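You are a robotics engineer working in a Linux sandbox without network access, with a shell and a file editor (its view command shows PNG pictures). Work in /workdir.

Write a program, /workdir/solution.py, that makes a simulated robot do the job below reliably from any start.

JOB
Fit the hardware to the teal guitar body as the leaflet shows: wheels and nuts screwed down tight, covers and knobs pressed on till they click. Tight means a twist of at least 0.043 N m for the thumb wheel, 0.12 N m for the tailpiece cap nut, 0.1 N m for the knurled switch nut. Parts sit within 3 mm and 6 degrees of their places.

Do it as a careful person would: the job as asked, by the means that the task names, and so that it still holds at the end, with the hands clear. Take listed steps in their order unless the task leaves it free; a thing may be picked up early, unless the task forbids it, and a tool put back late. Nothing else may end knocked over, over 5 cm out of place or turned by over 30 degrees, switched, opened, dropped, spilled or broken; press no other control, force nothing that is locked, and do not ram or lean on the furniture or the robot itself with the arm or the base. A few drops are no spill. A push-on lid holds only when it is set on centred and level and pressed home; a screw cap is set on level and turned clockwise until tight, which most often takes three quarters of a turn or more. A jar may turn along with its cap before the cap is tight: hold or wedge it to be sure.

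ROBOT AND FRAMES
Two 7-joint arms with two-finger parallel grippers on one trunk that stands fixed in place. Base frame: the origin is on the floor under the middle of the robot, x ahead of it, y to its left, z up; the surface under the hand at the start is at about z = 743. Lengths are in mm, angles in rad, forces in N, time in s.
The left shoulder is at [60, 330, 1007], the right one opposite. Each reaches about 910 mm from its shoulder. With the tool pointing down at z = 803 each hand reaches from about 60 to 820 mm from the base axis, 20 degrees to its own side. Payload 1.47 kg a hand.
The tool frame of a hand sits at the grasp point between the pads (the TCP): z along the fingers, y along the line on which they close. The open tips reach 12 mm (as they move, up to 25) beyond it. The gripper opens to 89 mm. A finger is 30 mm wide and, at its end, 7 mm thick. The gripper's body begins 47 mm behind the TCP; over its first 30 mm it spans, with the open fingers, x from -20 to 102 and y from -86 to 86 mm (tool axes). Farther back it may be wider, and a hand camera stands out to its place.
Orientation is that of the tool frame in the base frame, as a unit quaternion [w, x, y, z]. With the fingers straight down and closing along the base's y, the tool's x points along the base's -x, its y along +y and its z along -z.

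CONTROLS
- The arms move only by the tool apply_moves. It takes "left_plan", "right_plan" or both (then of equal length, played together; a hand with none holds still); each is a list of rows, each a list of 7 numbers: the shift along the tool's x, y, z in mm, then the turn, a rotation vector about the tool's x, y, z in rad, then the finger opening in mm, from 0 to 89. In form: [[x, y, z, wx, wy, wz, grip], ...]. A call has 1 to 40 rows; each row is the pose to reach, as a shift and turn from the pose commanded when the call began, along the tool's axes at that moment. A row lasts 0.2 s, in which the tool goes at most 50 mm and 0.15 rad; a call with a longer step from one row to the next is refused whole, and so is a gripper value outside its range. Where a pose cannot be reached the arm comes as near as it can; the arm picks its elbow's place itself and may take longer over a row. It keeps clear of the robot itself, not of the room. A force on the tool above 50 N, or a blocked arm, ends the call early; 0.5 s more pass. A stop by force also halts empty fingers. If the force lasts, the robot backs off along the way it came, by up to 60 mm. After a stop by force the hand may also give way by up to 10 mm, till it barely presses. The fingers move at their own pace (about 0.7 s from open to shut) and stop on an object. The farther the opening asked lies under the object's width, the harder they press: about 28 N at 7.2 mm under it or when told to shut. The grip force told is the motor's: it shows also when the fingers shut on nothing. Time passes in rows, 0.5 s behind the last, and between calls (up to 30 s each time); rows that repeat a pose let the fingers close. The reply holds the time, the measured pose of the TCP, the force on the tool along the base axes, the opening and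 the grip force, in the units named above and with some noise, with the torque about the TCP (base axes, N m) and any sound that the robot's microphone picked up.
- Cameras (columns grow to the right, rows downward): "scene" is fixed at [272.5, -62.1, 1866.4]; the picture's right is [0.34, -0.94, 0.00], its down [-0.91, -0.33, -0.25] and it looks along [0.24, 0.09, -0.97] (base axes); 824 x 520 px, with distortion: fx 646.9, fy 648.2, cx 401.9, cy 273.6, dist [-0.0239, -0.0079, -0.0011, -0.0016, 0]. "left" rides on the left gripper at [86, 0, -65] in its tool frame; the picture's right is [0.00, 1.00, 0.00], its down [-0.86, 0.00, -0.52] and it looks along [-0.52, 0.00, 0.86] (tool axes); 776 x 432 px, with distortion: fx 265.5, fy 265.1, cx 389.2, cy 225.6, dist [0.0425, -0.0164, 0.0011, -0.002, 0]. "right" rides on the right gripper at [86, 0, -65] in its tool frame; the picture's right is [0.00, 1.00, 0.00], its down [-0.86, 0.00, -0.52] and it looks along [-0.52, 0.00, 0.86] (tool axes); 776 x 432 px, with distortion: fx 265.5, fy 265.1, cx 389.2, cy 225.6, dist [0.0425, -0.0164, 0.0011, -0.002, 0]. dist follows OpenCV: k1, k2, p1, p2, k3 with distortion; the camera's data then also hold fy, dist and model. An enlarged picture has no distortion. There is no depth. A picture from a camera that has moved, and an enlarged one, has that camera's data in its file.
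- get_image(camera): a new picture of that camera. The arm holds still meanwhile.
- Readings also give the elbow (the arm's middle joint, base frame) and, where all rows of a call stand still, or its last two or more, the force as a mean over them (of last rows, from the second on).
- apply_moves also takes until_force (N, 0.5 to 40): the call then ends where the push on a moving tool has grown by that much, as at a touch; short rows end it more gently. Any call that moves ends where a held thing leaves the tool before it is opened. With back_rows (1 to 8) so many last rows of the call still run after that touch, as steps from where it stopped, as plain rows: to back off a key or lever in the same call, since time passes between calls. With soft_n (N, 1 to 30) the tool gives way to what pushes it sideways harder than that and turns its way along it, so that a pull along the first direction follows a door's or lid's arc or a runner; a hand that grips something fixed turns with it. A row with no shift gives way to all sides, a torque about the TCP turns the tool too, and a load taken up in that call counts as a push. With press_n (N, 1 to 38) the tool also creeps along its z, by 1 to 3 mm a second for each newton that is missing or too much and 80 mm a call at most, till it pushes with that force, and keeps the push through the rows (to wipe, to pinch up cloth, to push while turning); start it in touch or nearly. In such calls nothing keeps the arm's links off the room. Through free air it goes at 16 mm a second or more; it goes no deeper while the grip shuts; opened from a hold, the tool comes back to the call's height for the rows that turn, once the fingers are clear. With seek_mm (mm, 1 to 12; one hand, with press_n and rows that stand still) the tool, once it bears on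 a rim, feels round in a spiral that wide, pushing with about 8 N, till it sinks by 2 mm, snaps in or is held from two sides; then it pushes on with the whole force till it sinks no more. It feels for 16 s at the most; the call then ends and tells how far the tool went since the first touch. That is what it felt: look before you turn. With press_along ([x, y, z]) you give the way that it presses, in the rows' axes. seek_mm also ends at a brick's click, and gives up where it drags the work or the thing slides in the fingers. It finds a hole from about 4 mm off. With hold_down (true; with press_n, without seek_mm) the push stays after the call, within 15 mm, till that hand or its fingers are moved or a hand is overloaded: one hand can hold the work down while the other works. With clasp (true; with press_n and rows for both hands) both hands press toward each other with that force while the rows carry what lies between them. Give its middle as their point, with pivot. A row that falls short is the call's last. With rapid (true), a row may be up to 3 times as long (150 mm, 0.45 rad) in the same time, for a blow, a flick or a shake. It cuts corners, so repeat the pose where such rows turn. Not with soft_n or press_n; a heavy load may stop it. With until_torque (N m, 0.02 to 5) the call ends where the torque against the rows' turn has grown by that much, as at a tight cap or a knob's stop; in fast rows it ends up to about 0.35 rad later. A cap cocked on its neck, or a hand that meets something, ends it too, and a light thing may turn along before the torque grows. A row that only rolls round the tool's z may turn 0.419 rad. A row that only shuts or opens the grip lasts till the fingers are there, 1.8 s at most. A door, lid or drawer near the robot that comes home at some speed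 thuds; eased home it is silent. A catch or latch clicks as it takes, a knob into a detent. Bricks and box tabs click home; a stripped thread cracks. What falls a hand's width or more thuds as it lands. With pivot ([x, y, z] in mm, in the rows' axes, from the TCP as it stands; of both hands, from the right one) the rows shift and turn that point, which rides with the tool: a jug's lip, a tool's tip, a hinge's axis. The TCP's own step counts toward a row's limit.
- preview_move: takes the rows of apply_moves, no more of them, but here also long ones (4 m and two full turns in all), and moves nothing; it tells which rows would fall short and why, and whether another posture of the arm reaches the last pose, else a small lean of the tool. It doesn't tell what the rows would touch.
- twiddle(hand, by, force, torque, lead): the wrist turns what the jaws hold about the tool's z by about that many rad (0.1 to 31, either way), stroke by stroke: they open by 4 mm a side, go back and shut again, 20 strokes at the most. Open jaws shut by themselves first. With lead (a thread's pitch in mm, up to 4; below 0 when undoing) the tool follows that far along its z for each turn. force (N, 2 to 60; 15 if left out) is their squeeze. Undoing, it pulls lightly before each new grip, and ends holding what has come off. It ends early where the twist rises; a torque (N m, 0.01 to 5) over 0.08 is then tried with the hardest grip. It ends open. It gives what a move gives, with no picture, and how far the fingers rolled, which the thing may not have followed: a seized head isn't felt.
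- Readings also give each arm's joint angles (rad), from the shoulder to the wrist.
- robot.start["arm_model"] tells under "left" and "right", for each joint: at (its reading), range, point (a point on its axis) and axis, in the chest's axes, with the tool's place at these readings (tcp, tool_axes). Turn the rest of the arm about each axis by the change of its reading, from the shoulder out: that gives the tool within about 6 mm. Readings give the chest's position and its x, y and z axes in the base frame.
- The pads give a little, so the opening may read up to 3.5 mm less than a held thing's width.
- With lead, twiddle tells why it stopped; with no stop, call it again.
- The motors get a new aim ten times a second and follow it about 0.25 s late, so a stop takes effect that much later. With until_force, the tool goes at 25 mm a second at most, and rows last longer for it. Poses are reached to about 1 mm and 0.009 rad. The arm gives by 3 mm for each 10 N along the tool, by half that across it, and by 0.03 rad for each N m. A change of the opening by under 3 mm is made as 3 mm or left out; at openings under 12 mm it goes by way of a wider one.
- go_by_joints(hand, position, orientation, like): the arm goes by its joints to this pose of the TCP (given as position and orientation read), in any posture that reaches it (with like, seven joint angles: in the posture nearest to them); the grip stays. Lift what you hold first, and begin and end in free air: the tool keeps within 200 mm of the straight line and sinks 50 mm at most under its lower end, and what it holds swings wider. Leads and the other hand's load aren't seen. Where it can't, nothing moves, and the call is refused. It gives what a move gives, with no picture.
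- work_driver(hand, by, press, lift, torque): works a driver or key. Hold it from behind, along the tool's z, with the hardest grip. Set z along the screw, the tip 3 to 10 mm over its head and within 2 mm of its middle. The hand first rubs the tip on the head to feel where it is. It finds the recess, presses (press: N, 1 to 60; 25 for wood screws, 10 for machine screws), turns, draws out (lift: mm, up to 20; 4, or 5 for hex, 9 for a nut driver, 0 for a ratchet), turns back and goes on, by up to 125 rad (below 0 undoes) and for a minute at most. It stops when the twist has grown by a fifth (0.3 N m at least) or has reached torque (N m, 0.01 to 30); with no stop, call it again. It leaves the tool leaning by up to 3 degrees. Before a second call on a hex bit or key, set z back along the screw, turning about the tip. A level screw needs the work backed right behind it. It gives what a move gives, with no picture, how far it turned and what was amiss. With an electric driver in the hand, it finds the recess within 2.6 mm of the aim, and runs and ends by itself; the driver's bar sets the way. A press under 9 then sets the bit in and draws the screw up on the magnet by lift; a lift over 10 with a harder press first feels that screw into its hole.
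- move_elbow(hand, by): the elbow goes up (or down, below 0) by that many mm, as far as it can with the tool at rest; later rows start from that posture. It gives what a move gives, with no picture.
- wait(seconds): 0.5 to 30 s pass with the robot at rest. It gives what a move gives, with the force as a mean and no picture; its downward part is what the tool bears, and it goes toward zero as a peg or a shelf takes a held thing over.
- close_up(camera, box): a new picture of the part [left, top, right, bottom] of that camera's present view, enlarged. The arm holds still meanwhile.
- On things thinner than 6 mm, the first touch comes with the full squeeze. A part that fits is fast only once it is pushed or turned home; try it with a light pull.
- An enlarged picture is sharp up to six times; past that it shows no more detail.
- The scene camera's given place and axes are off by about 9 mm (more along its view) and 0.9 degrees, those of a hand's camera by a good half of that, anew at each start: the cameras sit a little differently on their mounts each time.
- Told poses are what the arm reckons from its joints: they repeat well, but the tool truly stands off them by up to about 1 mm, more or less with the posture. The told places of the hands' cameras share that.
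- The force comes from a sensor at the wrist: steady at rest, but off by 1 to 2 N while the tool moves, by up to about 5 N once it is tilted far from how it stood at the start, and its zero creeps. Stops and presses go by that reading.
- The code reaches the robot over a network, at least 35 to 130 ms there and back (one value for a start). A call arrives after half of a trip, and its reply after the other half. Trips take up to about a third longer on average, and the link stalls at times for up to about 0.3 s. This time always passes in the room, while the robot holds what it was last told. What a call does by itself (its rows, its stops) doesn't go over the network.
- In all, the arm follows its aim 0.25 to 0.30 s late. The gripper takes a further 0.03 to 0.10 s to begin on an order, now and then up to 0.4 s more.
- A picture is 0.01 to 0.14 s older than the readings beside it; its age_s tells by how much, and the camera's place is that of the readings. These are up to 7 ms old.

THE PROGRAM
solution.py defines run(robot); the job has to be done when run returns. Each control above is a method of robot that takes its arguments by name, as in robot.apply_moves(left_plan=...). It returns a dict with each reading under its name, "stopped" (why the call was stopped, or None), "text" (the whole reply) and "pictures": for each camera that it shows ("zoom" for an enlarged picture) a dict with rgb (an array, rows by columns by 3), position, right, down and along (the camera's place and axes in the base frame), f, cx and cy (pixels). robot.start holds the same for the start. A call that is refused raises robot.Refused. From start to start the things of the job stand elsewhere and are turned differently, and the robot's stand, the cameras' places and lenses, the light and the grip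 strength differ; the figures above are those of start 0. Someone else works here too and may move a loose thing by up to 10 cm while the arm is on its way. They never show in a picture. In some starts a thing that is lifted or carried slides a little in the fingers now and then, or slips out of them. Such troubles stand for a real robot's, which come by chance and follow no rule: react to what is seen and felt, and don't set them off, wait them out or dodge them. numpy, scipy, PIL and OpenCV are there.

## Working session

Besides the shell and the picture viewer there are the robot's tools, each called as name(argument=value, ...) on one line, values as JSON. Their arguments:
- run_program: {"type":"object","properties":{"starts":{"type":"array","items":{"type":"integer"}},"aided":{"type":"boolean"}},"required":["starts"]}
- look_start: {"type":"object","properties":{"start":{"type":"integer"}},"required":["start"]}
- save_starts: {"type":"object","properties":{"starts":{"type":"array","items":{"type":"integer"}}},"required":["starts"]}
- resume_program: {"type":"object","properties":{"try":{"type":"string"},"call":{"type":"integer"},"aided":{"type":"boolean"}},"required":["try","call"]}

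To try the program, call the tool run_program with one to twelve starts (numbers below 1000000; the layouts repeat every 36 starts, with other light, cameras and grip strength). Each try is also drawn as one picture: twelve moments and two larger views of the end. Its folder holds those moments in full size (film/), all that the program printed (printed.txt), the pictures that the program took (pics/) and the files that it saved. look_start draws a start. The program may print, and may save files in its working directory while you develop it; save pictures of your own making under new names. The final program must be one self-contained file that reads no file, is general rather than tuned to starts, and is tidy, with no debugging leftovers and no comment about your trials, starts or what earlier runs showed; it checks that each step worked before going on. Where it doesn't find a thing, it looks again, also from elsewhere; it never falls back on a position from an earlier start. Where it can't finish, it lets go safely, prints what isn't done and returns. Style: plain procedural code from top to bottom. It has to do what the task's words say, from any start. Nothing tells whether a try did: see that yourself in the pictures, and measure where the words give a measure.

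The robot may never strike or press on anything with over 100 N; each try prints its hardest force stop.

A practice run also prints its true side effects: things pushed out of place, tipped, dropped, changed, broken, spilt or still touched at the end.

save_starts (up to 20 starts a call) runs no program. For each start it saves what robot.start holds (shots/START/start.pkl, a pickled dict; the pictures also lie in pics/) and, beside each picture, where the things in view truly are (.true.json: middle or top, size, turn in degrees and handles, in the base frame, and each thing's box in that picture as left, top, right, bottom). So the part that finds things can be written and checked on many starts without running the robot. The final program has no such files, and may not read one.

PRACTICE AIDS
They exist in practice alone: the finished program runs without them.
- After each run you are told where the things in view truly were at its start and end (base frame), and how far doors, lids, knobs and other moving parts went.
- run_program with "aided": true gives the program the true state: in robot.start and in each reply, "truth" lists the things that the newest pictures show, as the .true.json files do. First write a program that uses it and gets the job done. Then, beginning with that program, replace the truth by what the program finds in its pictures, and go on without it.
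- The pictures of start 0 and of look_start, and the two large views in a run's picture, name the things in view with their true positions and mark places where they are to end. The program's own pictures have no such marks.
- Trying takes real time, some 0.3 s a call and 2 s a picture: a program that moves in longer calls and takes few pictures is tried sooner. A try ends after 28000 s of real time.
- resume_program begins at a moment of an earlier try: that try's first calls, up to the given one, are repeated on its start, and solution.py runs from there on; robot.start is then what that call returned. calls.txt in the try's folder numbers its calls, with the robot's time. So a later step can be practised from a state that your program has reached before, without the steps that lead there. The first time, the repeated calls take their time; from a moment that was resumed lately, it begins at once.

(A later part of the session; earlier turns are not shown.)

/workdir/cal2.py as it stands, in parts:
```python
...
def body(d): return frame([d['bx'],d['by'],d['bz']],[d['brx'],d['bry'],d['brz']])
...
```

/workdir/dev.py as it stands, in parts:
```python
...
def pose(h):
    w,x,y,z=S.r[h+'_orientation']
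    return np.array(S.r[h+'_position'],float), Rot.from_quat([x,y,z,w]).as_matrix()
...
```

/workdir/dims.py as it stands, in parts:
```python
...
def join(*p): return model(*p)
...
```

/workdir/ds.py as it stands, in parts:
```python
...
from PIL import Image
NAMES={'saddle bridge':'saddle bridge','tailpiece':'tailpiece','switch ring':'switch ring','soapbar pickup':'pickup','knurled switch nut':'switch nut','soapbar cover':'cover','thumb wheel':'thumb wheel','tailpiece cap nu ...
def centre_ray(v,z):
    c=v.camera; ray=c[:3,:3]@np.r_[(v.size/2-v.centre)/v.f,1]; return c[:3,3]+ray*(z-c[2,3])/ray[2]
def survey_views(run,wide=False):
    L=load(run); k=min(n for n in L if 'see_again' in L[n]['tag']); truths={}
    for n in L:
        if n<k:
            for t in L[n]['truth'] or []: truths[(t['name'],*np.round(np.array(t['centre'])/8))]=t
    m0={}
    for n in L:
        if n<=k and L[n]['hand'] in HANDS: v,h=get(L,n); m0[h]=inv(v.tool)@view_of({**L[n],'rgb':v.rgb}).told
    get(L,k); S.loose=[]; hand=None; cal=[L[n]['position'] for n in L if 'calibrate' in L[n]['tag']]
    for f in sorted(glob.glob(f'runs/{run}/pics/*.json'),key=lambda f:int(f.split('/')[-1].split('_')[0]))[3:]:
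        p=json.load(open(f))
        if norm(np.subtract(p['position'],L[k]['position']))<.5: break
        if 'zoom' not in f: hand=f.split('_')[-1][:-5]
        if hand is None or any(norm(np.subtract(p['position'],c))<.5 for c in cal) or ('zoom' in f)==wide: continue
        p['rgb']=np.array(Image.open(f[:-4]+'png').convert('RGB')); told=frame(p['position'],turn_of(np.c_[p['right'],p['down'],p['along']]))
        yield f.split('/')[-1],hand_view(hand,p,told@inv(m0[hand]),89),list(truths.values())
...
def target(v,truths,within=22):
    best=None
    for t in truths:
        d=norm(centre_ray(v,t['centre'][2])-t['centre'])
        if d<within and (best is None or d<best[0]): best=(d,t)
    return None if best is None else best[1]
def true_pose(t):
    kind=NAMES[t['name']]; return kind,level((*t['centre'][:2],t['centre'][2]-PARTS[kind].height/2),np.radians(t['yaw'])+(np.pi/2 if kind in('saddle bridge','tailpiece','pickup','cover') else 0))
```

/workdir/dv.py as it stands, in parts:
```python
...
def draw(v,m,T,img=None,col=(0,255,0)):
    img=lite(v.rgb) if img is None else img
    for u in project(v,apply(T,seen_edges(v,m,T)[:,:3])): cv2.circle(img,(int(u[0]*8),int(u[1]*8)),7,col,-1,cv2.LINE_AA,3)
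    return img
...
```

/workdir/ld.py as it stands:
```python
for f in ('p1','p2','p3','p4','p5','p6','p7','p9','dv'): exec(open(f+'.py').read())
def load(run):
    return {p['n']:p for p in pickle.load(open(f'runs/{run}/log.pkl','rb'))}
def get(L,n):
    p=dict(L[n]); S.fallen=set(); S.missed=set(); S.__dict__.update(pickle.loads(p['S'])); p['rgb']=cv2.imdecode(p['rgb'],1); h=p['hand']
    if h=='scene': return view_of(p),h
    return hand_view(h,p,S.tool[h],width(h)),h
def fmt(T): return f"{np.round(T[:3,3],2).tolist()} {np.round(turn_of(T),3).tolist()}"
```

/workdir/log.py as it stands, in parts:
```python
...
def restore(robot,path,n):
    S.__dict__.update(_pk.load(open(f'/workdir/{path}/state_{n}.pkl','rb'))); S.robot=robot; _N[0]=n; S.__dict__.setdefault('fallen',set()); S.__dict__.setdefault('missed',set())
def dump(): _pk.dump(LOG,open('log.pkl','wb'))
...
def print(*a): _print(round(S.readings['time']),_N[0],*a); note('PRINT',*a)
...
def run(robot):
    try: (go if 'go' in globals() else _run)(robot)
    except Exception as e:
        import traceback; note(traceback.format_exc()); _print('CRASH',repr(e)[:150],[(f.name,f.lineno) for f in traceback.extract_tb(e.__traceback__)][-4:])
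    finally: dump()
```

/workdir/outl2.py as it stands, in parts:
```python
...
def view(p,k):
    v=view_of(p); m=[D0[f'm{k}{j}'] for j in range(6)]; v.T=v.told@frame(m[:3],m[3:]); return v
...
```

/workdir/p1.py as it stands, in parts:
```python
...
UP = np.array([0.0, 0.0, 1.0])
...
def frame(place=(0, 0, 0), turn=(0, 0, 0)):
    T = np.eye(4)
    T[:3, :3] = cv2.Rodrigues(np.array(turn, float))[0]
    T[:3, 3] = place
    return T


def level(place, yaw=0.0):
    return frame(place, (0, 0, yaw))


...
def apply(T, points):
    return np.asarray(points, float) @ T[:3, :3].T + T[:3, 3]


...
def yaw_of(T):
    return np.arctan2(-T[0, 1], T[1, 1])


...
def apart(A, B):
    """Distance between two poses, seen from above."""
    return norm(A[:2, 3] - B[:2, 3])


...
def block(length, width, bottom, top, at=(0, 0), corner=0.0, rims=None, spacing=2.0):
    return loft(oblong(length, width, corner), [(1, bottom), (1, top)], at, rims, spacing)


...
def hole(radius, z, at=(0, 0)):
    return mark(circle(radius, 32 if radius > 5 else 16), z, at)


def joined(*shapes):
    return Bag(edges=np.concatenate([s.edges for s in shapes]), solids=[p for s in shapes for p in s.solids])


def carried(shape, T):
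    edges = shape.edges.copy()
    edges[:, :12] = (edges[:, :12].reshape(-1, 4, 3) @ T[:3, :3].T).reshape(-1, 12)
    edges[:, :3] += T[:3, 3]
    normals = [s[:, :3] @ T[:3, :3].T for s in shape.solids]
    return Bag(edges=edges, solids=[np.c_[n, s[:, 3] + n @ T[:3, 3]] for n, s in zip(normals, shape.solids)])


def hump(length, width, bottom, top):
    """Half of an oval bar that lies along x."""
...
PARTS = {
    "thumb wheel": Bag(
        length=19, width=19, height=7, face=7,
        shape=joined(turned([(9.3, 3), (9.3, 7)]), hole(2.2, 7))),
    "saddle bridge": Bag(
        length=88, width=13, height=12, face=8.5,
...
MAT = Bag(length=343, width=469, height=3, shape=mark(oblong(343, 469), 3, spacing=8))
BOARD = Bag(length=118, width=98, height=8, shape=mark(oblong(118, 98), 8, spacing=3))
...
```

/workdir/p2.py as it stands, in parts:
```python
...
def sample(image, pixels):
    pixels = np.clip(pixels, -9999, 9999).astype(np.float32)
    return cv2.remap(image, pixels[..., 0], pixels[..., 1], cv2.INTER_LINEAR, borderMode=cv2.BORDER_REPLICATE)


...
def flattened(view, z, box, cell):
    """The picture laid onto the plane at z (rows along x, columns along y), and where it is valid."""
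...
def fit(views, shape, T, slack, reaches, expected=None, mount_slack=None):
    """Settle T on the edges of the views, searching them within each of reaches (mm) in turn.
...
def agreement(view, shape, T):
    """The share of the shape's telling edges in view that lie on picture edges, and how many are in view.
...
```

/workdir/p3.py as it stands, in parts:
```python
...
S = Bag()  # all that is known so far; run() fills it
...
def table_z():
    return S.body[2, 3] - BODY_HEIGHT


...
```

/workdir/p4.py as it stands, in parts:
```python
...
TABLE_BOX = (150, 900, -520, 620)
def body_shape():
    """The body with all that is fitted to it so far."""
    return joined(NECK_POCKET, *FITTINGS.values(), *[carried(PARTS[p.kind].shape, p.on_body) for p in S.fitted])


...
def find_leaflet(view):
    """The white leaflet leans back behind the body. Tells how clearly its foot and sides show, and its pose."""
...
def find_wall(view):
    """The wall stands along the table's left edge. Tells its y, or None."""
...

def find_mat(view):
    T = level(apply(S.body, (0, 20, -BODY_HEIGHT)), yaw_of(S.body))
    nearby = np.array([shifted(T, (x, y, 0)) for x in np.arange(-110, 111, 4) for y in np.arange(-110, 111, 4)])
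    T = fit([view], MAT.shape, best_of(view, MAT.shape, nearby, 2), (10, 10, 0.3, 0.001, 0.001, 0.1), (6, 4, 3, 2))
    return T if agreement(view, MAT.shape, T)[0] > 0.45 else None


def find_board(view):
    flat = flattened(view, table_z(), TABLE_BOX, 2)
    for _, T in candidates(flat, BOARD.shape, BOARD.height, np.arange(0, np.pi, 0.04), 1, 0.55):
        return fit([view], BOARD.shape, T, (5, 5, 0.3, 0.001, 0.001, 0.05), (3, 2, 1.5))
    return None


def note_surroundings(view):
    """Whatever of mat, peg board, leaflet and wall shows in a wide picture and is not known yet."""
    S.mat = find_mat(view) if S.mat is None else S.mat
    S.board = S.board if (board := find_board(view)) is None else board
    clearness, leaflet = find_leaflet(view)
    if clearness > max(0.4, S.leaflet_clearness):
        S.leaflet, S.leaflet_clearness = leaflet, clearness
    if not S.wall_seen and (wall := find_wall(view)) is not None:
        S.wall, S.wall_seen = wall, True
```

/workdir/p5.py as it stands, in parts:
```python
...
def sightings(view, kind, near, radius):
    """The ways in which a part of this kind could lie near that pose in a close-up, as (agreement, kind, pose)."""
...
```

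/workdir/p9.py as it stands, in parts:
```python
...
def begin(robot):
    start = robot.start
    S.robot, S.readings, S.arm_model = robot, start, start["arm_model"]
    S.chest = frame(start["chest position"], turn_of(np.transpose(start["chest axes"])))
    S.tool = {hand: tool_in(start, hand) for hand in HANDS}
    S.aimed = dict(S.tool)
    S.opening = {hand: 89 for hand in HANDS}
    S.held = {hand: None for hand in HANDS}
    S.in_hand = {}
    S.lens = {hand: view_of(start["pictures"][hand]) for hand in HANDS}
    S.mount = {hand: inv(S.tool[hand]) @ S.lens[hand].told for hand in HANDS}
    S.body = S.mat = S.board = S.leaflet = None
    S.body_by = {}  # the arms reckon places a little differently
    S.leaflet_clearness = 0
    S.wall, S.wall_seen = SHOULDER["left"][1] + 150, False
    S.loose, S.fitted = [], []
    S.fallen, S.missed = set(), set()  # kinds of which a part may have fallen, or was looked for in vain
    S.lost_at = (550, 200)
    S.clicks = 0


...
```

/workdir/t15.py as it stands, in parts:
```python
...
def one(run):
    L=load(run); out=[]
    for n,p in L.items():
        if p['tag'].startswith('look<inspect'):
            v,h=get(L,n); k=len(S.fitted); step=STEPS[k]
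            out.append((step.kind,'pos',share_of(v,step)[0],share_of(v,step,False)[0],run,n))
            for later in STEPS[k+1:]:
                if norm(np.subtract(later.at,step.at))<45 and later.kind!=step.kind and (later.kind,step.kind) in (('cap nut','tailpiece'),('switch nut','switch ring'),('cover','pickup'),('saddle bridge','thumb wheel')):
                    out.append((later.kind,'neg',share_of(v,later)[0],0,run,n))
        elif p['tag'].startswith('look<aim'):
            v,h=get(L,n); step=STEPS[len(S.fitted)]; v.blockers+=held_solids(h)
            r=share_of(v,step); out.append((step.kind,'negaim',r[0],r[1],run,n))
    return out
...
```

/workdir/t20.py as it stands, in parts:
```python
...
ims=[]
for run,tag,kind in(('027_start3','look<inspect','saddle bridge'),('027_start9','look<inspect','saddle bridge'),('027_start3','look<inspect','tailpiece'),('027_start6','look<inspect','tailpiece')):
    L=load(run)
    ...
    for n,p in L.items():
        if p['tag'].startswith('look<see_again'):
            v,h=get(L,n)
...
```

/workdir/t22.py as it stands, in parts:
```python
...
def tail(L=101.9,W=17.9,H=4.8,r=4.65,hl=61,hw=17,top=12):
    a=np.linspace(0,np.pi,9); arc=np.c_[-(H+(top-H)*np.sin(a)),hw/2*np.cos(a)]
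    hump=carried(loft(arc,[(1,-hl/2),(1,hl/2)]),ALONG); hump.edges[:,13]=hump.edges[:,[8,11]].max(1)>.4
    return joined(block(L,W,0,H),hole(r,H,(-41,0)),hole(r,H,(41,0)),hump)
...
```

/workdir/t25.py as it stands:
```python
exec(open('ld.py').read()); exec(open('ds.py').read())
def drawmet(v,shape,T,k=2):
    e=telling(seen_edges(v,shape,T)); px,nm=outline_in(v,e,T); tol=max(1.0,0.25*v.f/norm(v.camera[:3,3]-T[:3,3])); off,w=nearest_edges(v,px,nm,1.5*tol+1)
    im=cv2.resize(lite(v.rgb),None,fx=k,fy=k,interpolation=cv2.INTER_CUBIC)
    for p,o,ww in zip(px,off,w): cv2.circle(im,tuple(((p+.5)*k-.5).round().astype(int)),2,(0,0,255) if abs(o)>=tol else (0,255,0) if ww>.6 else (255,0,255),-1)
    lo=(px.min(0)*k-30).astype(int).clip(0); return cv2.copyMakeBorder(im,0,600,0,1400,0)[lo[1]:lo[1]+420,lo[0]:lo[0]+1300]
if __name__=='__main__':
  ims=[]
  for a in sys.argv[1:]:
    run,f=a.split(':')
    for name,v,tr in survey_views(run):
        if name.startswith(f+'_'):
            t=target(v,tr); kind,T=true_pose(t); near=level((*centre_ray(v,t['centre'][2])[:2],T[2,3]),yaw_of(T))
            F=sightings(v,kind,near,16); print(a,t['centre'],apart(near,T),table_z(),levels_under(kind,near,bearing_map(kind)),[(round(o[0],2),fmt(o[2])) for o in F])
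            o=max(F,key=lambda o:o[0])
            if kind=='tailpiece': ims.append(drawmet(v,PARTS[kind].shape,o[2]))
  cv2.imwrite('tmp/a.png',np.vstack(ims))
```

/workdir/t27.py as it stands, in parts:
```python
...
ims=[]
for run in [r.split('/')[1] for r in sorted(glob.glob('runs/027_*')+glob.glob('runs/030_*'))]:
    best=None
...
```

View /workdir/tmp/a.png

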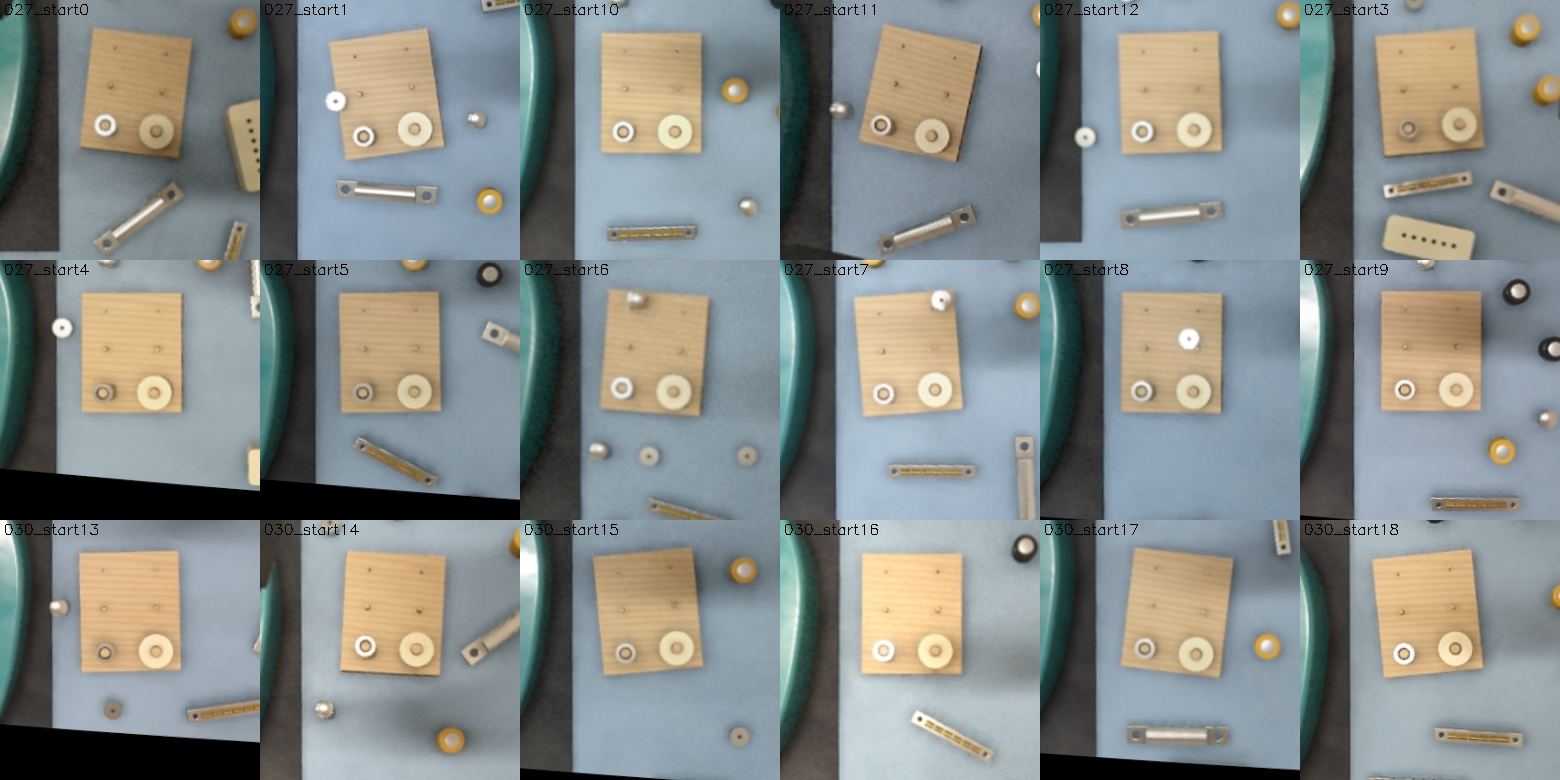

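```bash
cd /workdir && python3 - <<'E'
s=open('p4.py').read()
a=s.index('def find_board(view):'); b=s.index('def note_surroundings')
s=s[:a]+'''def find_board(view):
    """The peg board is a patch of wood's colour, with other colours all round it. Tells its pose, or None."""
    flat = flattened(view, table_z() + BOARD.height, TABLE_BOX, 3)
    rgb = sample(view.rgb, flat.pixels) + 10.0
    wood = np.where(flat.valid, rgb[..., 0] > 1.36 * rgb[..., 2], 0.4).astype(np.float32)
    x, y = np.mgrid[-32:33, -32:33] * flat.cell
    found = []
    for yaw in np.arange(0, np.pi, 0.05):
        spun = (x + 1j * y) * np.exp(-1j * yaw)
        beyond = np.maximum(abs(spun.real) - BOARD.length / 2, abs(spun.imag) - BOARD.width / 2)
        inside, around = (beyond < 0) & (beyond > -25), (beyond > 0) & (beyond < 12)
        score = cv2.filter2D(wood, -1, inside / inside.sum() - around / around.sum())
        place = flat.origin + flat.cell * np.array(np.unravel_index(score.argmax(), score.shape))
        found.append((score.max(), level((*place, table_z()), yaw)))
    score, T = max(found, key=lambda one: one[0])
    return fit([view], BOARD.shape, T, (3, 3, 0.3, 0.001, 0.001, 0.05), (3, 2, 1.5)) if score > 0.65 else None


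'''+s[b:]
s=s.replace('''    S.board = S.board if (board := find_board(view)) is None else board
''','''    board = find_board(view)
    if board is not None and (S.board is None or apart(board, view.camera) < 300):
        S.board = board
''')
open('p4.py','w').write(s)
E
cat > t26.py <<'E'
exec(open('ld.py').read()); exec(open('ds.py').read())
src=open('p4.py').read(); a=src.index('def find_board'); exec(src[a:src.index('def note_surr')].replace('    return fit(','    S.sc=score\n    return fit('))
from multiprocessing import Pool
import glob
def one(run):
    out=[]; mats=[]
    for name,v,tr in survey_views(run,True):
        ring=[t for t in tr if t['name']=='switch ring']
        t0=time.time(); T=find_board(v); dt=time.time()-t0; M=find_mat(v)
        out.append(f"{name[4]}{S.sc:.2f}"+('' if T is None else f"@{apart(T,v.camera):.0f}"+str(abs(apply(inv(T),ring[0]['centre'])).round()[:2].astype(int).tolist())).replace(' ',''))
        mats.append(None if M is None else (inv(S.body)@M)[:2,3].round().astype(int).tolist()+[round(yaw_of(inv(S.body)@M),2)])
    return run[4:]+' '+' '.join(out)+f' {dt:.2f}s\n     mat '+str([ (inv(S.body)@S.mat)[:2,3].round().tolist()]+mats).replace(' ','')+f' wall {S.wall-S.body[1,3]:.0f} leaflet {S.leaflet[:2,3].round()-S.body[:2,3].round()}'
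print('\n'.join(Pool(2).map(one,[r.split('/')[1] for r in sorted(glob.glob('runs/027_*')+glob.glob('runs/030_*'))])))
E
export OMP_NUM_THREADS=1 OPENBLAS_NUM_THREADS=1; time python3 t26.py | cut -c1-260
```

```text
start0 r0.56 r0.73@474[38,42] r0.87@268[38,24] l0.88@240[38,25] l0.88@217[37,25] l0.89@32[38,24] l0.90@182[39,24] l0.87@103[38,24] r0.58 r0.50 r0.43 0.24s
     mat [[-0.0,20.0],[-1,21,np.float64(-0.0)],[-1,20,np.float64(0.0)],[-1,20,np.float64(-0.0)],[0,19,np.float64(0.0)],[1,20,np.float64(0.0)],None,[0,19,np.float64(0.0)],[0,20,np.float64(0.0)],[-2,20,np.float64(-0.0)],[-1,20,np.float64(-0.0)],[-1,20,np.float64
start1 r0.52 r0.77@466[37,28] r0.82@259[36,26] l0.86@242[37,24] l0.71@245[36,24] l0.83@68[36,23] 0.24s
     mat [[-1.0,20.0],[0,19,np.float64(0.0)],[0,19,np.float64(-0.0)],[0,19,np.float64(-0.0)],[1,21,np.float64(0.0)],[2,-41,np.float64(0.0)],[1,23,np.float64(0.0)]] wall 618 leaflet [262.  65.]
start10 r0.55 r0.75@486[33,44] r0.89@281[37,24] l0.89@252[37,24] l0.87@235[37,24] l0.87@40[37,24] 0.24s
     mat [[0.0,20.0],[0,21,np.float64(-0.0)],[0,21,np.float64(-0.0)],[0,21,np.float64(-0.0)],[1,20,np.float64(-0.0)],[0,21,np.float64(-0.0)],[0,21,np.float64(-0.0)]] wall 616 leaflet [258. -10.]
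start11 r0.73@412[38,32] r0.80@502[37,25] r0.88@313[37,24] l0.89@304[38,24] l0.80@311[38,24] l0.90@142[38,24] 0.25s
     mat [[-1.0,19.0],[0,21,np.float64(0.0)],[1,20,np.float64(0.0)],[1,20,np.float64(0.0)],[0,20,np.float64(-0.0)],[-1,-54,np.float64(-0.01)],[-1,22,np.float64(-0.0)]] wall 613 leaflet [258.  50.]
start12 r0.55 r0.78@478[37,23] r0.88@276[38,23] l0.88@257[38,24] l0.81@265[38,24] l0.83@79[38,24] 0.24s
     mat [[-1.0,20.0],[0,21,np.float64(-0.0)],[0,22,np.float64(-0.0)],[-1,21,np.float64(-0.0)],[1,19,np.float64(0.0)],[0,-56,np.float64(-0.0)],[1,20,np.float64(0.01)]] wall 616 leaflet [258.  15.]
start3 r0.67@250[304,258] r0.83@421[37,34] r0.90@204[37,26] l0.91@185[38,23] l0.77@197[38,23] l0.80@189[39,23] 0.24s
     mat [[0.0,19.0],[1,19,np.float64(-0.0)],[-1,20,np.float64(-0.0)],[-1,20,np.float64(-0.0)],[0,23,np.float64(0.0)],None,[0,23,np.float64(0.0)]] wall 608 leaflet [242.  70.]
start4 r0.64 r0.83@430[37,26] r0.95@207[37,24] l0.93@183[37,24] l0.63 l0.89@89[38,24] 0.24s
     mat [[0.0,20.0],[0,21,np.float64(0.0)],[0,20,np.float64(0.0)],[0,20,np.float64(0.0)],[0,20,np.float64(-0.0)],[-1,-31,np.float64(-0.0)],[-1,22,np.float64(-0.0)]] wall 619 leaflet [265.  10.]
start5 r0.83@266[287,284] r0.78@482[37,25] r0.88@253[37,24] l0.92@220[38,25] l0.90@196[38,25] l0.91@45[38,25] 0.26s
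     mat [[0.0,19.0],[1,20,np.float64(0.0)],[1,21,np.float64(0.0)],[0,21,np.float64(0.0)],[0,19,np.float64(0.0)],[1,20,np.float64(0.0)],[0,20,np.float64(0.0)]] wall 615 leaflet [246. -30.]
start6 r0.80@393[39,34] r0.78@477[38,32] r0.86@296[38,24] l0.91@277[38,23] l0.67@291[38,23] l0.80@98[38,24] 0.25s
     mat [[-1.0,20.0],[-1,21,np.float64(0.0)],[-1,20,np.float64(0.0)],[-1,21,np.float64(0.0)],[0,20,np.float64(0.0)],[-1,-54,np.float64(-0.0)],[0,21,np.float64(0.0)]] wall 616 leaflet [202. -45.]
start7 r0.50 r0.69@495[39,32] r0.82@288[39,24] l0.81@259[37,24] l0.84@243[36,24] l0.82@44[37,24] 0.25s
     mat [[-2.0,18.0],[-1,21,np.float64(0.0)],[0,20,np.float64(0.0)],[0,20,np.float64(0.0)],[0,20,np.float64(-0.0)],[0,21,np.float64(-0.0)],[0,20,np.float64(0.0)]] wall 610 leaflet [258.  -5.]
start8 r0.58 r0.79@453[39,25] r0.88@249[38,25] l0.86@228[38,24] l0.68@246[38,24] l0.86@88[38,24] 0.25s
     mat [[0.0,18.0],[-1,20,np.float64(0.0)],[0,21,np.float64(-0.0)],[0,20,np.float64(-0.0)],[2,20,np.float64(-0.0)],[2,20,np.float64(-0.0)],[0,21,np.float64(-0.0)]] wall 608 leaflet [270. -40.]
start9 r0.53 r0.44 r0.87@327[38,25] l0.73@283[41,24] l0.87@223[35,24] l0.91@21[39,24] 0.25s
     mat [[0.0,19.0],[0,20,np.float64(0.0)],[0,20,np.float64(-0.0)],[0,20,np.float64(-0.0)],[0,20,np.float64(-0.0)],[0,20,np.float64(-0.0)],[-1,20,np.float64(0.0)]] wall 614 leaflet [278.  35.]
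start13 r0.70@261[341,297] r0.56 r0.87@293[38,26] l0.59 l0.87@168[39,25] l0.95@56[39,25] 0.25s
     mat [[0.0,19.0],[-1,20,np.float64(0.0)],[0,20,np.float64(0.0)],[0,20,np.float64(-0.0)],[-1,19,np.float64(0.0)],[0,20,np.float64(0.0)],[-1,21,np.float64(0.0)]] wall 615 leaflet [218.  50.]
start14 r0.55 r0.61 r0.84@306[38,23] l0.88@273[37,25] l0.88@244[37,25] l0.83@26[37,24] l0.87@189[37,24] l0.90@136[37,24] r0.56 r0.52 r0.41 r0.72@427[39,34] 0.25s
     mat [[-1.0,21.0],[-37,21,np.float64(0.0)],[0,21,np.float64(0.0)],[-1,21,np.float64(0.0)],[1,19,np.float64(0.0)],[1,20,np.float64(0.0)],[1,21,np.float64(0.0)],[1,20,np.float64(0.0)],[1,20,np.float64(0.0)],[-1,20,np.float64(0.0)],[-1,20,np.float64(0.0)],[-1
start15 r0.52 r0.41 r0.82@315[38,24] l0.73@270[39,28] l0.88@216[39,24] l0.92@18[39,24] 0.26s
     mat [[-0.0,19.0],[-1,20,np.float64(-0.0)],[0,20,np.float64(-0.0)],[-1,20,np.float64(-0.0)],[0,20,np.float64(0.0)],[0,21,np.float64(0.0)],[0,20,np.float64(0.0)]] wall 614 leaflet [270. -65.]
start16 r0.54 r0.67@520[41,33] r0.89@328[39,25] l0.86@310[36,23] l0.84@300[36,23] l0.87@84[36,24] 0.25s
     mat [[-1.0,20.0],[-1,22,np.float64(0.01)],[-1,21,np.float64(0.01)],[0,20,np.float64(0.01)],[1,22,np.float64(0.0)],[1,23,np.float64(0.0)],[0,21,np.float64(0.0)]] wall 617 leaflet [270.  60.]
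start17 r0.53 r0.58 r0.88@276[38,24] l0.90@240[38,22] l0.86@214[38,23] l0.89@31[39,23] 0.26s
     mat [[0.0,20.0],[0,20,np.float64(0.0)],[0,20,np.float64(0.0)],[0,19,np.float64(0.0)],[1,21,np.float64(0.0)],[1,22,np.float64(0.0)],[1,22,np.float64(0.0)]] wall 620 leaflet [270.  -5.]
start18 r0.58 r0.68@510[38,34] r0.87@312[38,25] l0.85@287[37,24] l0.88@264[32,23] l0.89@55[37,24] 0.25s
     mat [[0.0,20.0],[-1,20,np.float64(-0.0)],[0,19,np.float64(-0.0)],[0,19,np.float64(-0.0)],[2,20,np.float64(0.0)],[2,21,np.float64(-0.0)],[2,21,np.float64(0.0)]] wall 619 leaflet [253. -20.]
real	0m22.142s
user	0m42.908s
sys	0m0.651s
```

```bash
cd /workdir && cat > t28.py <<'E'
exec(open('ld.py').read()); exec(open('ds.py').read())
ims=[]; A=[]
for run in ('027_start3','027_start5','030_start13','030_start14','027_start1','027_start6'):
    for i,(name,v,tr) in enumerate(survey_views(run,True)):
        T=find_board(v); M=find_mat(v)
        A.append((run[4:],i,None if T is None else round(agreement(v,BOARD.shape,T)[0],2),None if M is None else (np.round((inv(S.body)@M)[:2,3]).tolist(),round(agreement(v,MAT.shape,M)[0],2),agreement(v,MAT.shape,M)[1])))
        if i==0 and T is not None and len(ims)<2: ims.append(draw(v,BOARD.shape,T))
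print(A)
cv2.imwrite('tmp/a.png',np.hstack(ims))
E
python3 t28.py
```

```text
[('start3', 0, 0.76, ([1.0, 19.0], 0.83, 120)), ('start3', 1, 0.74, ([-1.0, 20.0], 0.8, 191)), ('start3', 2, 1.0, ([-1.0, 20.0], 0.86, 170)), ('start3', 3, 1.0, ([0.0, 23.0], 0.82, 192)), ('start3', 4, 1.0, None), ('start3', 5, 0.98, ([-0.0, 23.0], 1.0, 80)), ('start5', 0, 0.57, ([1.0, 20.0], 0.9, 117)), ('start5', 1, 0.79, ([1.0, 21.0], 0.75, 193)), ('start5', 2, 0.98, ([0.0, 21.0], 0.92, 179)), ('start5', 3, 1.0, ([0.0, 19.0], 0.88, 191)), ('start5', 4, 1.0, ([1.0, 20.0], 0.87, 143)), ('start5', 5, 0.95, ([-0.0, 20.0], 0.96, 88)), ('start13', 0, 0.55, ([-1.0, 20.0], 0.9, 113)), ('start13', 1, None, ([-0.0, 20.0], 0.72, 191)), ('start13', 2, 0.92, ([-0.0, 20.0], 0.91, 181)), ('start13', 3, None, ([-1.0, 19.0], 0.85, 191)), ('start13', 4, 1.0, ([-0.0, 20.0], 0.79, 166)), ('start13', 5, 0.98, ([-1.0, 21.0], 0.95, 96)), ('start14', 0, None, ([-37.0, 21.0], 0.73, 146)), ('start14', 1, None, ([-0.0, 21.0], 0.76, 190)), ('start14', 2, 0.7, ([-1.0, 21.0], 0.91, 167)), ('start14', 3, 1.0, ([1.0, 19.0], 0.87, 190)), ('start14', 4, 1.0, ([1.0, 20.0], 0.85, 142)), ('start14', 5, 1.0, ([1.0, 21.0], 0.87, 93)), ('start14', 6, 0.97, ([1.0, 20.0], 0.98, 117)), ('start14', 7, 1.0, ([1.0, 20.0], 0.9, 127)), ('start14', 8, None, ([-1.0, 20.0], 0.9, 151)), ('start14', 9, None, ([-1.0, 20.0], 0.83, 116)), ('start14', 10, None, ([-1.0, 20.0], 0.76, 162)), ('start14', 11, 0.54, ([-0.0, 21.0], 0.78, 147)), ('start1', 0, None, ([-0.0, 19.0], 0.82, 139)), ('start1', 1, 0.92, ([-0.0, 19.0], 0.81, 190)), ('start1', 2, 0.97, ([0.0, 19.0], 0.82, 158)), ('start1', 3, 0.99, ([1.0, 21.0], 0.87, 190)), ('start1', 4, 0.99, ([2.0, -41.0], 0.53, 90)), ('start1', 5, 0.98, ([1.0, 23.0], 0.89, 91)), ('start6', 0, 0.69, ([-1.0, 21.0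], 0.73, 163)), ('start6', 1, 0.7, ([-1.0, 20.0], 0.82, 188)), ('start6', 2, 0.96, ([-1.0, 21.0], 0.86, 114)), ('start6', 3, 0.85, ([-0.0, 20.0], 0.81, 187)), ('start6', 4, 0.85, ([-1.0, -54.0], 0.53, 77)), ('start6', 5, 0.85, ([-0.0, 21.0], 0.86, 115))]
```

View /workdir/tmp/a.png

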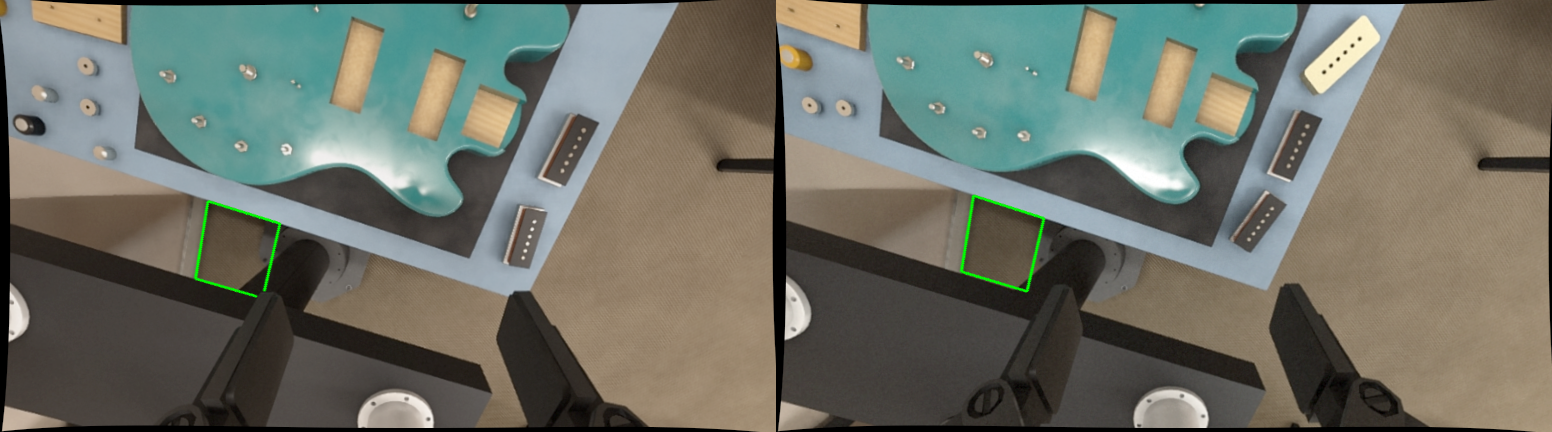

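```bash
cd /workdir && python3 - <<'E'
s=open('p4.py').read()
s=s.replace('''    return T if agreement(view, MAT.shape, T)[0] > 0.45 else None
''','''    share, count = agreement(view, MAT.shape, T)
    return share * min(1, count / 170), T
''')
s=s.replace('''def find_mat(view):
''','''def find_mat(view):
    """The mat lies under the body. Tells how clearly it shows, and its pose."""
''')
s=s.replace("Tells its pose, or None.\"\"\"\n    flat = flattened(view, table_z() + BOARD","Tells how clearly it shows, and its pose.\"\"\"\n    flat = flattened(view, table_z() + BOARD")
s=s.replace('''    rgb = sample(view.rgb, flat.pixels) + 10.0
    wood = np.where(flat.valid, rgb[..., 0] > 1.36 * rgb[..., 2], 0.4).astype(np.float32)
''','''    red, _, blue = sample(view.rgb, flat.pixels).transpose(2, 0, 1) + 10.0
    wood = np.where(flat.valid, red > np.maximum(1.36 * blue, np.median(view.rgb[..., 0])), 0.4).astype(np.float32)
''')
s=s.replace('''    return fit([view], BOARD.shape, T, (3, 3, 0.3, 0.001, 0.001, 0.05), (3, 2, 1.5)) if score > 0.65 else None
''','''    T = fit([view], BOARD.shape, T, (3, 3, 0.3, 0.001, 0.001, 0.05), (3, 2, 1.5))
    return agreement(view, BOARD.shape, T)[0] * (score > 0.65), T
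''')
a=s.index('def note_surroundings')
s=s[:a]+'''def note_surroundings(view):
    """Whatever of mat, peg board, leaflet and wall a wide picture shows well, or better than it was seen before."""
    for name, finder in (("mat", find_mat), ("board", find_board), ("leaflet", find_leaflet)):
        clearness, T = finder(view)
        if clearness > min(S.clearest.get(name, 0.4), 0.95):
            S.clearest[name] = clearness
            setattr(S, name, T)
    if not S.wall_seen and (wall := find_wall(view)) is not None:
        S.wall, S.wall_seen = wall, True
'''
open('p4.py','w').write(s)
s=open('p9.py').read()
s=s.replace("    S.leaflet_clearness = 0\n","    S.clearest = {}\n")
open('p9.py','w').write(s)
s=open('log.py').read()
s=s.replace("S.__dict__.setdefault('missed',set())","S.__dict__.setdefault('missed',set()); S.__dict__.setdefault('clearest',{})")
open('log.py','w').write(s)
s=open('ds.py').read()
s=s.replace("    get(L,k); S.loose=[];","""    get(L,k); S.clearest={}
    if not wide:
        for _,v,_ in survey_views(run,True): note_surroundings(v)
    S.loose=[];""")
open('ds.py','w').write(s)
E
cat > t26.py <<'E'
exec(open('ld.py').read()); exec(open('ds.py').read())
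from multiprocessing import Pool
import glob
def one(run):
    out=[]
    for name,v,tr in survey_views(run,True):
        ring=[t for t in tr if t['name']=='switch ring']; old=S.leaflet if not out else old
        note_surroundings(v); out.append(f"{find_board(v)[0]:.2f}/{find_leaflet(v)[0]:.2f}")
    return run[4:]+' '+' '.join(out[:7])+f" board {abs(apply(inv(S.board),ring[0]['centre'])).round()[:2]} mat {(inv(S.body)@S.mat)[:2,3].round()} leaflet {(inv(old)@S.leaflet)[:2,3].round()}"
print('\n'.join(Pool(2).map(one,[r.split('/')[1] for r in sorted(glob.glob('runs/027_*')+glob.glob('runs/030_*'))])))
E
export OMP_NUM_THREADS=1 OPENBLAS_NUM_THREADS=1; time python3 t26.py | cut -c1-260
```

```text
start0 0.00/0.11 0.64/0.73 0.99/0.51 1.00/0.58 1.00/0.54 0.99/0.01 0.95/0.00 board [38. 24.] mat [ 0. 19.] leaflet [0. 0.]
start1 0.00/0.09 0.92/0.71 0.97/0.53 0.99/0.61 0.99/0.60 0.98/0.00 board [36. 23.] mat [ 1. 21.] leaflet [0. 0.]
start10 0.00/0.11 0.55/0.75 1.00/0.72 1.00/0.66 1.00/0.48 1.00/0.02 board [37. 24.] mat [-0. 21.] leaflet [-0. -0.]
start11 0.83/0.27 0.78/0.67 1.00/0.25 1.00/0.62 0.99/0.60 0.98/0.29 board [38. 24.] mat [ 0. 20.] leaflet [-4. -0.]
start12 0.00/0.24 0.64/0.68 0.84/0.25 0.99/0.70 1.00/0.58 0.89/0.00 board [38. 24.] mat [ 0. 22.] leaflet [-5. -0.]
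start3 0.00/0.03 0.97/0.62 1.00/0.55 1.00/0.58 1.00/0.56 0.98/0.38 board [39. 23.] mat [-1. 20.] leaflet [ 0. -0.]
start4 0.00/0.07 0.74/0.48 1.00/0.60 1.00/0.33 0.00/0.40 0.98/0.00 board [38. 24.] mat [ 0. 20.] leaflet [-3. -1.]
start5 0.00/0.07 0.92/0.67 0.98/0.69 1.00/0.44 1.00/0.20 0.95/0.00 board [38. 25.] mat [ 0. 21.] leaflet [-0.  5.]
start6 0.91/0.35 0.95/0.30 0.96/0.27 0.90/0.58 0.85/0.34 0.85/0.00 board [39. 24.] mat [-1. 20.] leaflet [-8. -0.]
start7 0.00/0.07 0.00/0.71 0.84/0.53 0.98/0.62 0.97/0.56 0.97/0.00 board [37. 24.] mat [ 0. 20.] leaflet [0. 0.]
start8 0.00/0.14 0.97/0.75 1.00/0.52 0.98/0.49 0.71/0.44 0.97/0.00 board [38. 24.] mat [-0. 21.] leaflet [0. 5.]
start9 0.00/0.07 0.00/0.62 0.70/0.71 0.98/0.67 1.00/0.62 1.00/0.00 board [39. 24.] mat [ 0. 20.] leaflet [-0.  5.]
start13 0.00/0.07 0.00/0.67 0.97/0.67 0.00/0.72 1.00/0.65 0.98/0.00 board [39. 25.] mat [-0. 20.] leaflet [ -3. -10.]
start14 0.00/0.06 0.00/0.66 0.73/0.43 1.00/0.64 1.00/0.61 1.00/0.00 0.97/0.02 board [37. 24.] mat [-1. 21.] leaflet [-4.  0.]
start15 0.00/0.11 0.00/0.71 0.97/0.45 0.98/0.66 1.00/0.49 1.00/0.00 board [39. 24.] mat [-1. 20.] leaflet [-8.  0.]
start16 0.00/0.26 0.00/0.79 0.93/0.29 1.00/0.59 1.00/0.69 1.00/0.05 board [36. 24.] mat [ 1. 22.] leaflet [-8. -1.]
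start17 0.00/0.12 0.00/0.73 0.94/0.53 1.00/0.57 1.00/0.52 1.00/0.02 board [39. 23.] mat [ 1. 21.] leaflet [-7.  6.]
start18 0.00/0.04 0.00/0.73 0.99/0.57 1.00/0.62 1.00/0.50 1.00/0.00 board [37. 24.] mat [ 2. 20.] leaflet [0. 0.]
real	3m1.438s
user	5m52.600s
sys	0m6.752s
```

```bash
cd /workdir && cat > t29.py <<'E'
exec(open('ld.py').read()); exec(open('ds.py').read())
import os
if not os.path.exists('tmp/tail.pkl'):
    D=[]
    for run in [r.split('/')[1] for r in sorted(glob.glob('runs/027_*')+glob.glob('runs/030_*'))]:
        exec(open('ds.py').read().replace('if not wide:','if False:'))
        for name,v,tr in survey_views(run):
            t=target(v,tr)
            if t is not None and t['name']=='tailpiece':
                kind,T=true_pose(t); F=sightings(v,kind,level(T[:3,3]*(1,1,0)+table_z()*UP,yaw_of(T)),16)
                if F: o=max(F,key=lambda o:o[0]); v.tones=None; D.append(('survey',v,o[2],(5,5,.6,.004,.004,.1)))
        L=load(run)
        for n,p in L.items():
            if p['tag'].startswith(('look<see_again','look<aim','look<inspect')):
                v,h=get(L,n); v.tones=None
                if 'aim' in p['tag'] and S.held[h].kind=='tailpiece': D.append(('aim',v,v.tool@S.in_hand[h],(2,.6,.4,.01,.03,.02)))
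                if 'inspect' in p['tag'] and len(S.fitted)==3: v.blockers+=carried(body_shape(),S.body).solids; D.append(('inspect',v,S.body@frame((0,105,2.5)),(.15,.15,2,.03,.03,.02)))
                if 'again' in p['tag']:
                    for q in S.loose:
                        if q.kind=='tailpiece' and norm(centre_ray(v,q.pose[2,3]+5)[:2]-q.pose[:2,3])<30: D.append(('again',v,q.pose,(5,5,.6,.004,.004,.1)))
    pickle.dump(D,open('tmp/tail.pkl','wb'))
D=pickle.load(open('tmp/tail.pkl','rb'))
for _,v,_,_ in D: v.tones=cv2.GaussianBlur(np.sqrt(v.rgb.astype(np.float32)+8),(0,0),1.0)
def model(L=101.9,W=17.9,z=4.8,r=4.75,HL=60,HW=18.4,HT=11.6,flank=True):
    h=hump(HL,HW,z,HT)
    if not flank: h.edges[:,13]*=h.edges[:,12]
    return joined(block(L,W,0,z),hole(r,z,(-41,0)),hole(r,z,(41,0)),h)
def ev(**k):
    m=model(**k); out={}
    for tag,v,T,sl in D: out.setdefault(tag,[]).append(agreement(v,m,fit([v],m,T,sl,(1.2,1,.8,.6,.5,.4)))[0])
    print(k,{t:(len(x),np.percentile(x,[0,15,50]).round(2).tolist()) for t,x in out.items()},flush=True)
ev(); ev(flank=False)
for W,z in((17.5,4.8),(17.5,5),(17.2,5),(17.7,5)): ev(flank=False,W=W,z=z,L=W+84)
for r in (4.6,4.9): ev(flank=False,W=17.5,z=5,L=101.5,r=r)
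for HL in (59.5,): ev(flank=False,W=17.5,z=5,L=101.5,HL=HL)
ev(flank=False,W=17.5,z=5,L=101.5,HW=18,HT=12)
ev(flank=False,W=17.5,z=5,L=101.5,HW=17.5,HT=11.6)
E
time python3 t29.py
```

```text
{} {'survey': (25, [0.38, 0.55, 0.7]), 'again': (49, [0.3, 0.45, 0.6]), 'aim': (24, [0.77, 0.83, 0.91]), 'inspect': (12, [0.62, 0.64, 0.74])}
{'flank': False} {'survey': (25, [0.38, 0.56, 0.73]), 'again': (49, [0.3, 0.45, 0.6]), 'aim': (24, [0.77, 0.83, 0.91]), 'inspect': (12, [0.62, 0.64, 0.74])}
{'flank': False, 'W': 17.5, 'z': 4.8, 'L': 101.5} {'survey': (25, [0.29, 0.66, 0.8]), 'again': (49, [0.4, 0.46, 0.56]), 'aim': (24, [0.59, 0.7, 0.75]), 'inspect': (12, [0.57, 0.6, 0.68])}
{'flank': False, 'W': 17.5, 'z': 5, 'L': 101.5} {'survey': (25, [0.15, 0.65, 0.82]), 'again': (49, [0.41, 0.46, 0.58]), 'aim': (24, [0.57, 0.68, 0.74]), 'inspect': (12, [0.48, 0.61, 0.67])}
{'flank': False, 'W': 17.2, 'z': 5, 'L': 101.2} {'survey': (25, [0.07, 0.51, 0.68]), 'again': (49, [0.24, 0.4, 0.51]), 'aim': (24, [0.57, 0.64, 0.72]), 'inspect': (12, [0.5, 0.67, 0.74])}
{'flank': False, 'W': 17.7, 'z': 5, 'L': 101.7} {'survey': (25, [0.28, 0.56, 0.84]), 'again': (49, [0.4, 0.47, 0.62]), 'aim': (24, [0.54, 0.66, 0.77]), 'inspect': (12, [0.53, 0.64, 0.68])}
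{'flank': False, 'W': 17.5, 'z': 5, 'L': 101.5, 'r': 4.6} {'survey': (25, [0.17, 0.55, 0.71]), 'again': (49, [0.4, 0.46, 0.57]), 'aim': (24, [0.62, 0.7, 0.8]), 'inspect': (12, [0.46, 0.56, 0.64])}
{'flank': False, 'W': 17.5, 'z': 5, 'L': 101.5, 'r': 4.9} {'survey': (25, [0.1, 0.6, 0.82]), 'again': (49, [0.38, 0.46, 0.56]), 'aim': (24, [0.59, 0.66, 0.75]), 'inspect': (12, [0.51, 0.63, 0.69])}
{'flank': False, 'W': 17.5, 'z': 5, 'L': 101.5, 'HL': 59.5} {'survey': (25, [0.14, 0.62, 0.81]), 'again': (49, [0.35, 0.49, 0.6]), 'aim': (24, [0.64, 0.66, 0.72]), 'inspect': (12, [0.48, 0.53, 0.62])}
{'flank': False, 'W': 17.5, 'z': 5, 'L': 101.5, 'HW': 18, 'HT': 12} {'survey': (25, [0.15, 0.73, 0.82]), 'again': (49, [0.28, 0.45, 0.6]), 'aim': (24, [0.63, 0.75, 0.8]), 'inspect': (12, [0.55, 0.56, 0.65])}
{'flank': False, 'W': 17.5, 'z': 5, 'L': 101.5, 'HW': 17.5, 'HT': 11.6} {'survey': (25, [0.56, 0.63, 0.71]), 'again': (49, [0.29, 0.41, 0.5]), 'aim': (24, [0.59, 0.65, 0.72]), 'inspect': (12, [0.57, 0.63, 0.7])}
real	1m11.266s
user	1m8.426s
sys	0m2.419s
```

```bash
cd /workdir && cat > t30.py <<'E'
exec(open('ld.py').read()); exec(open('ds.py').read())
src=open('t25.py').read(); exec(src[src.index('def drawmet'):src.index('if __name')])
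D=pickle.load(open('tmp/tail.pkl','rb')); R=[]
for tag,v,T,sl in D:
    if tag!='again': continue
    v.tones=cv2.GaussianBlur(np.sqrt(v.rgb.astype(np.float32)+8),(0,0),1.0); m=PARTS['tailpiece'].shape
    T=fit([v],m,T,sl,(2,1.5,1,.8,.6,.5,.4)); R.append((agreement(v,m,T)[0],v,T))
R.sort(key=lambda r:r[0]); print([round(r[0],2) for r in R])
ims=[cv2.resize(drawmet(v,m,T,2),None,fx=.6,fy=.6,interpolation=cv2.INTER_AREA) for s,v,T in R[:16:2]]
cv2.imwrite('tmp/a.png',np.vstack([np.hstack(ims[i:i+2]) for i in range(0,8,2)]))
E
python3 t30.py
```

```text
[0.35, 0.36, 0.36, 0.38, 0.43, 0.44, 0.46, 0.47, 0.49, 0.5, 0.5, 0.51, 0.52, 0.52, 0.52, 0.53, 0.55, 0.57, 0.57, 0.57, 0.59, 0.59, 0.6, 0.6, 0.62, 0.76, 0.79, 0.81, 0.81, 0.83, 0.83, 0.83, 0.83, 0.83, 0.85, 0.85, 0.86, 0.87, 0.88, 0.88, 0.88, 0.89, 0.91, 0.92, 0.92, 0.93, 0.93, 0.95, 0.95]
```

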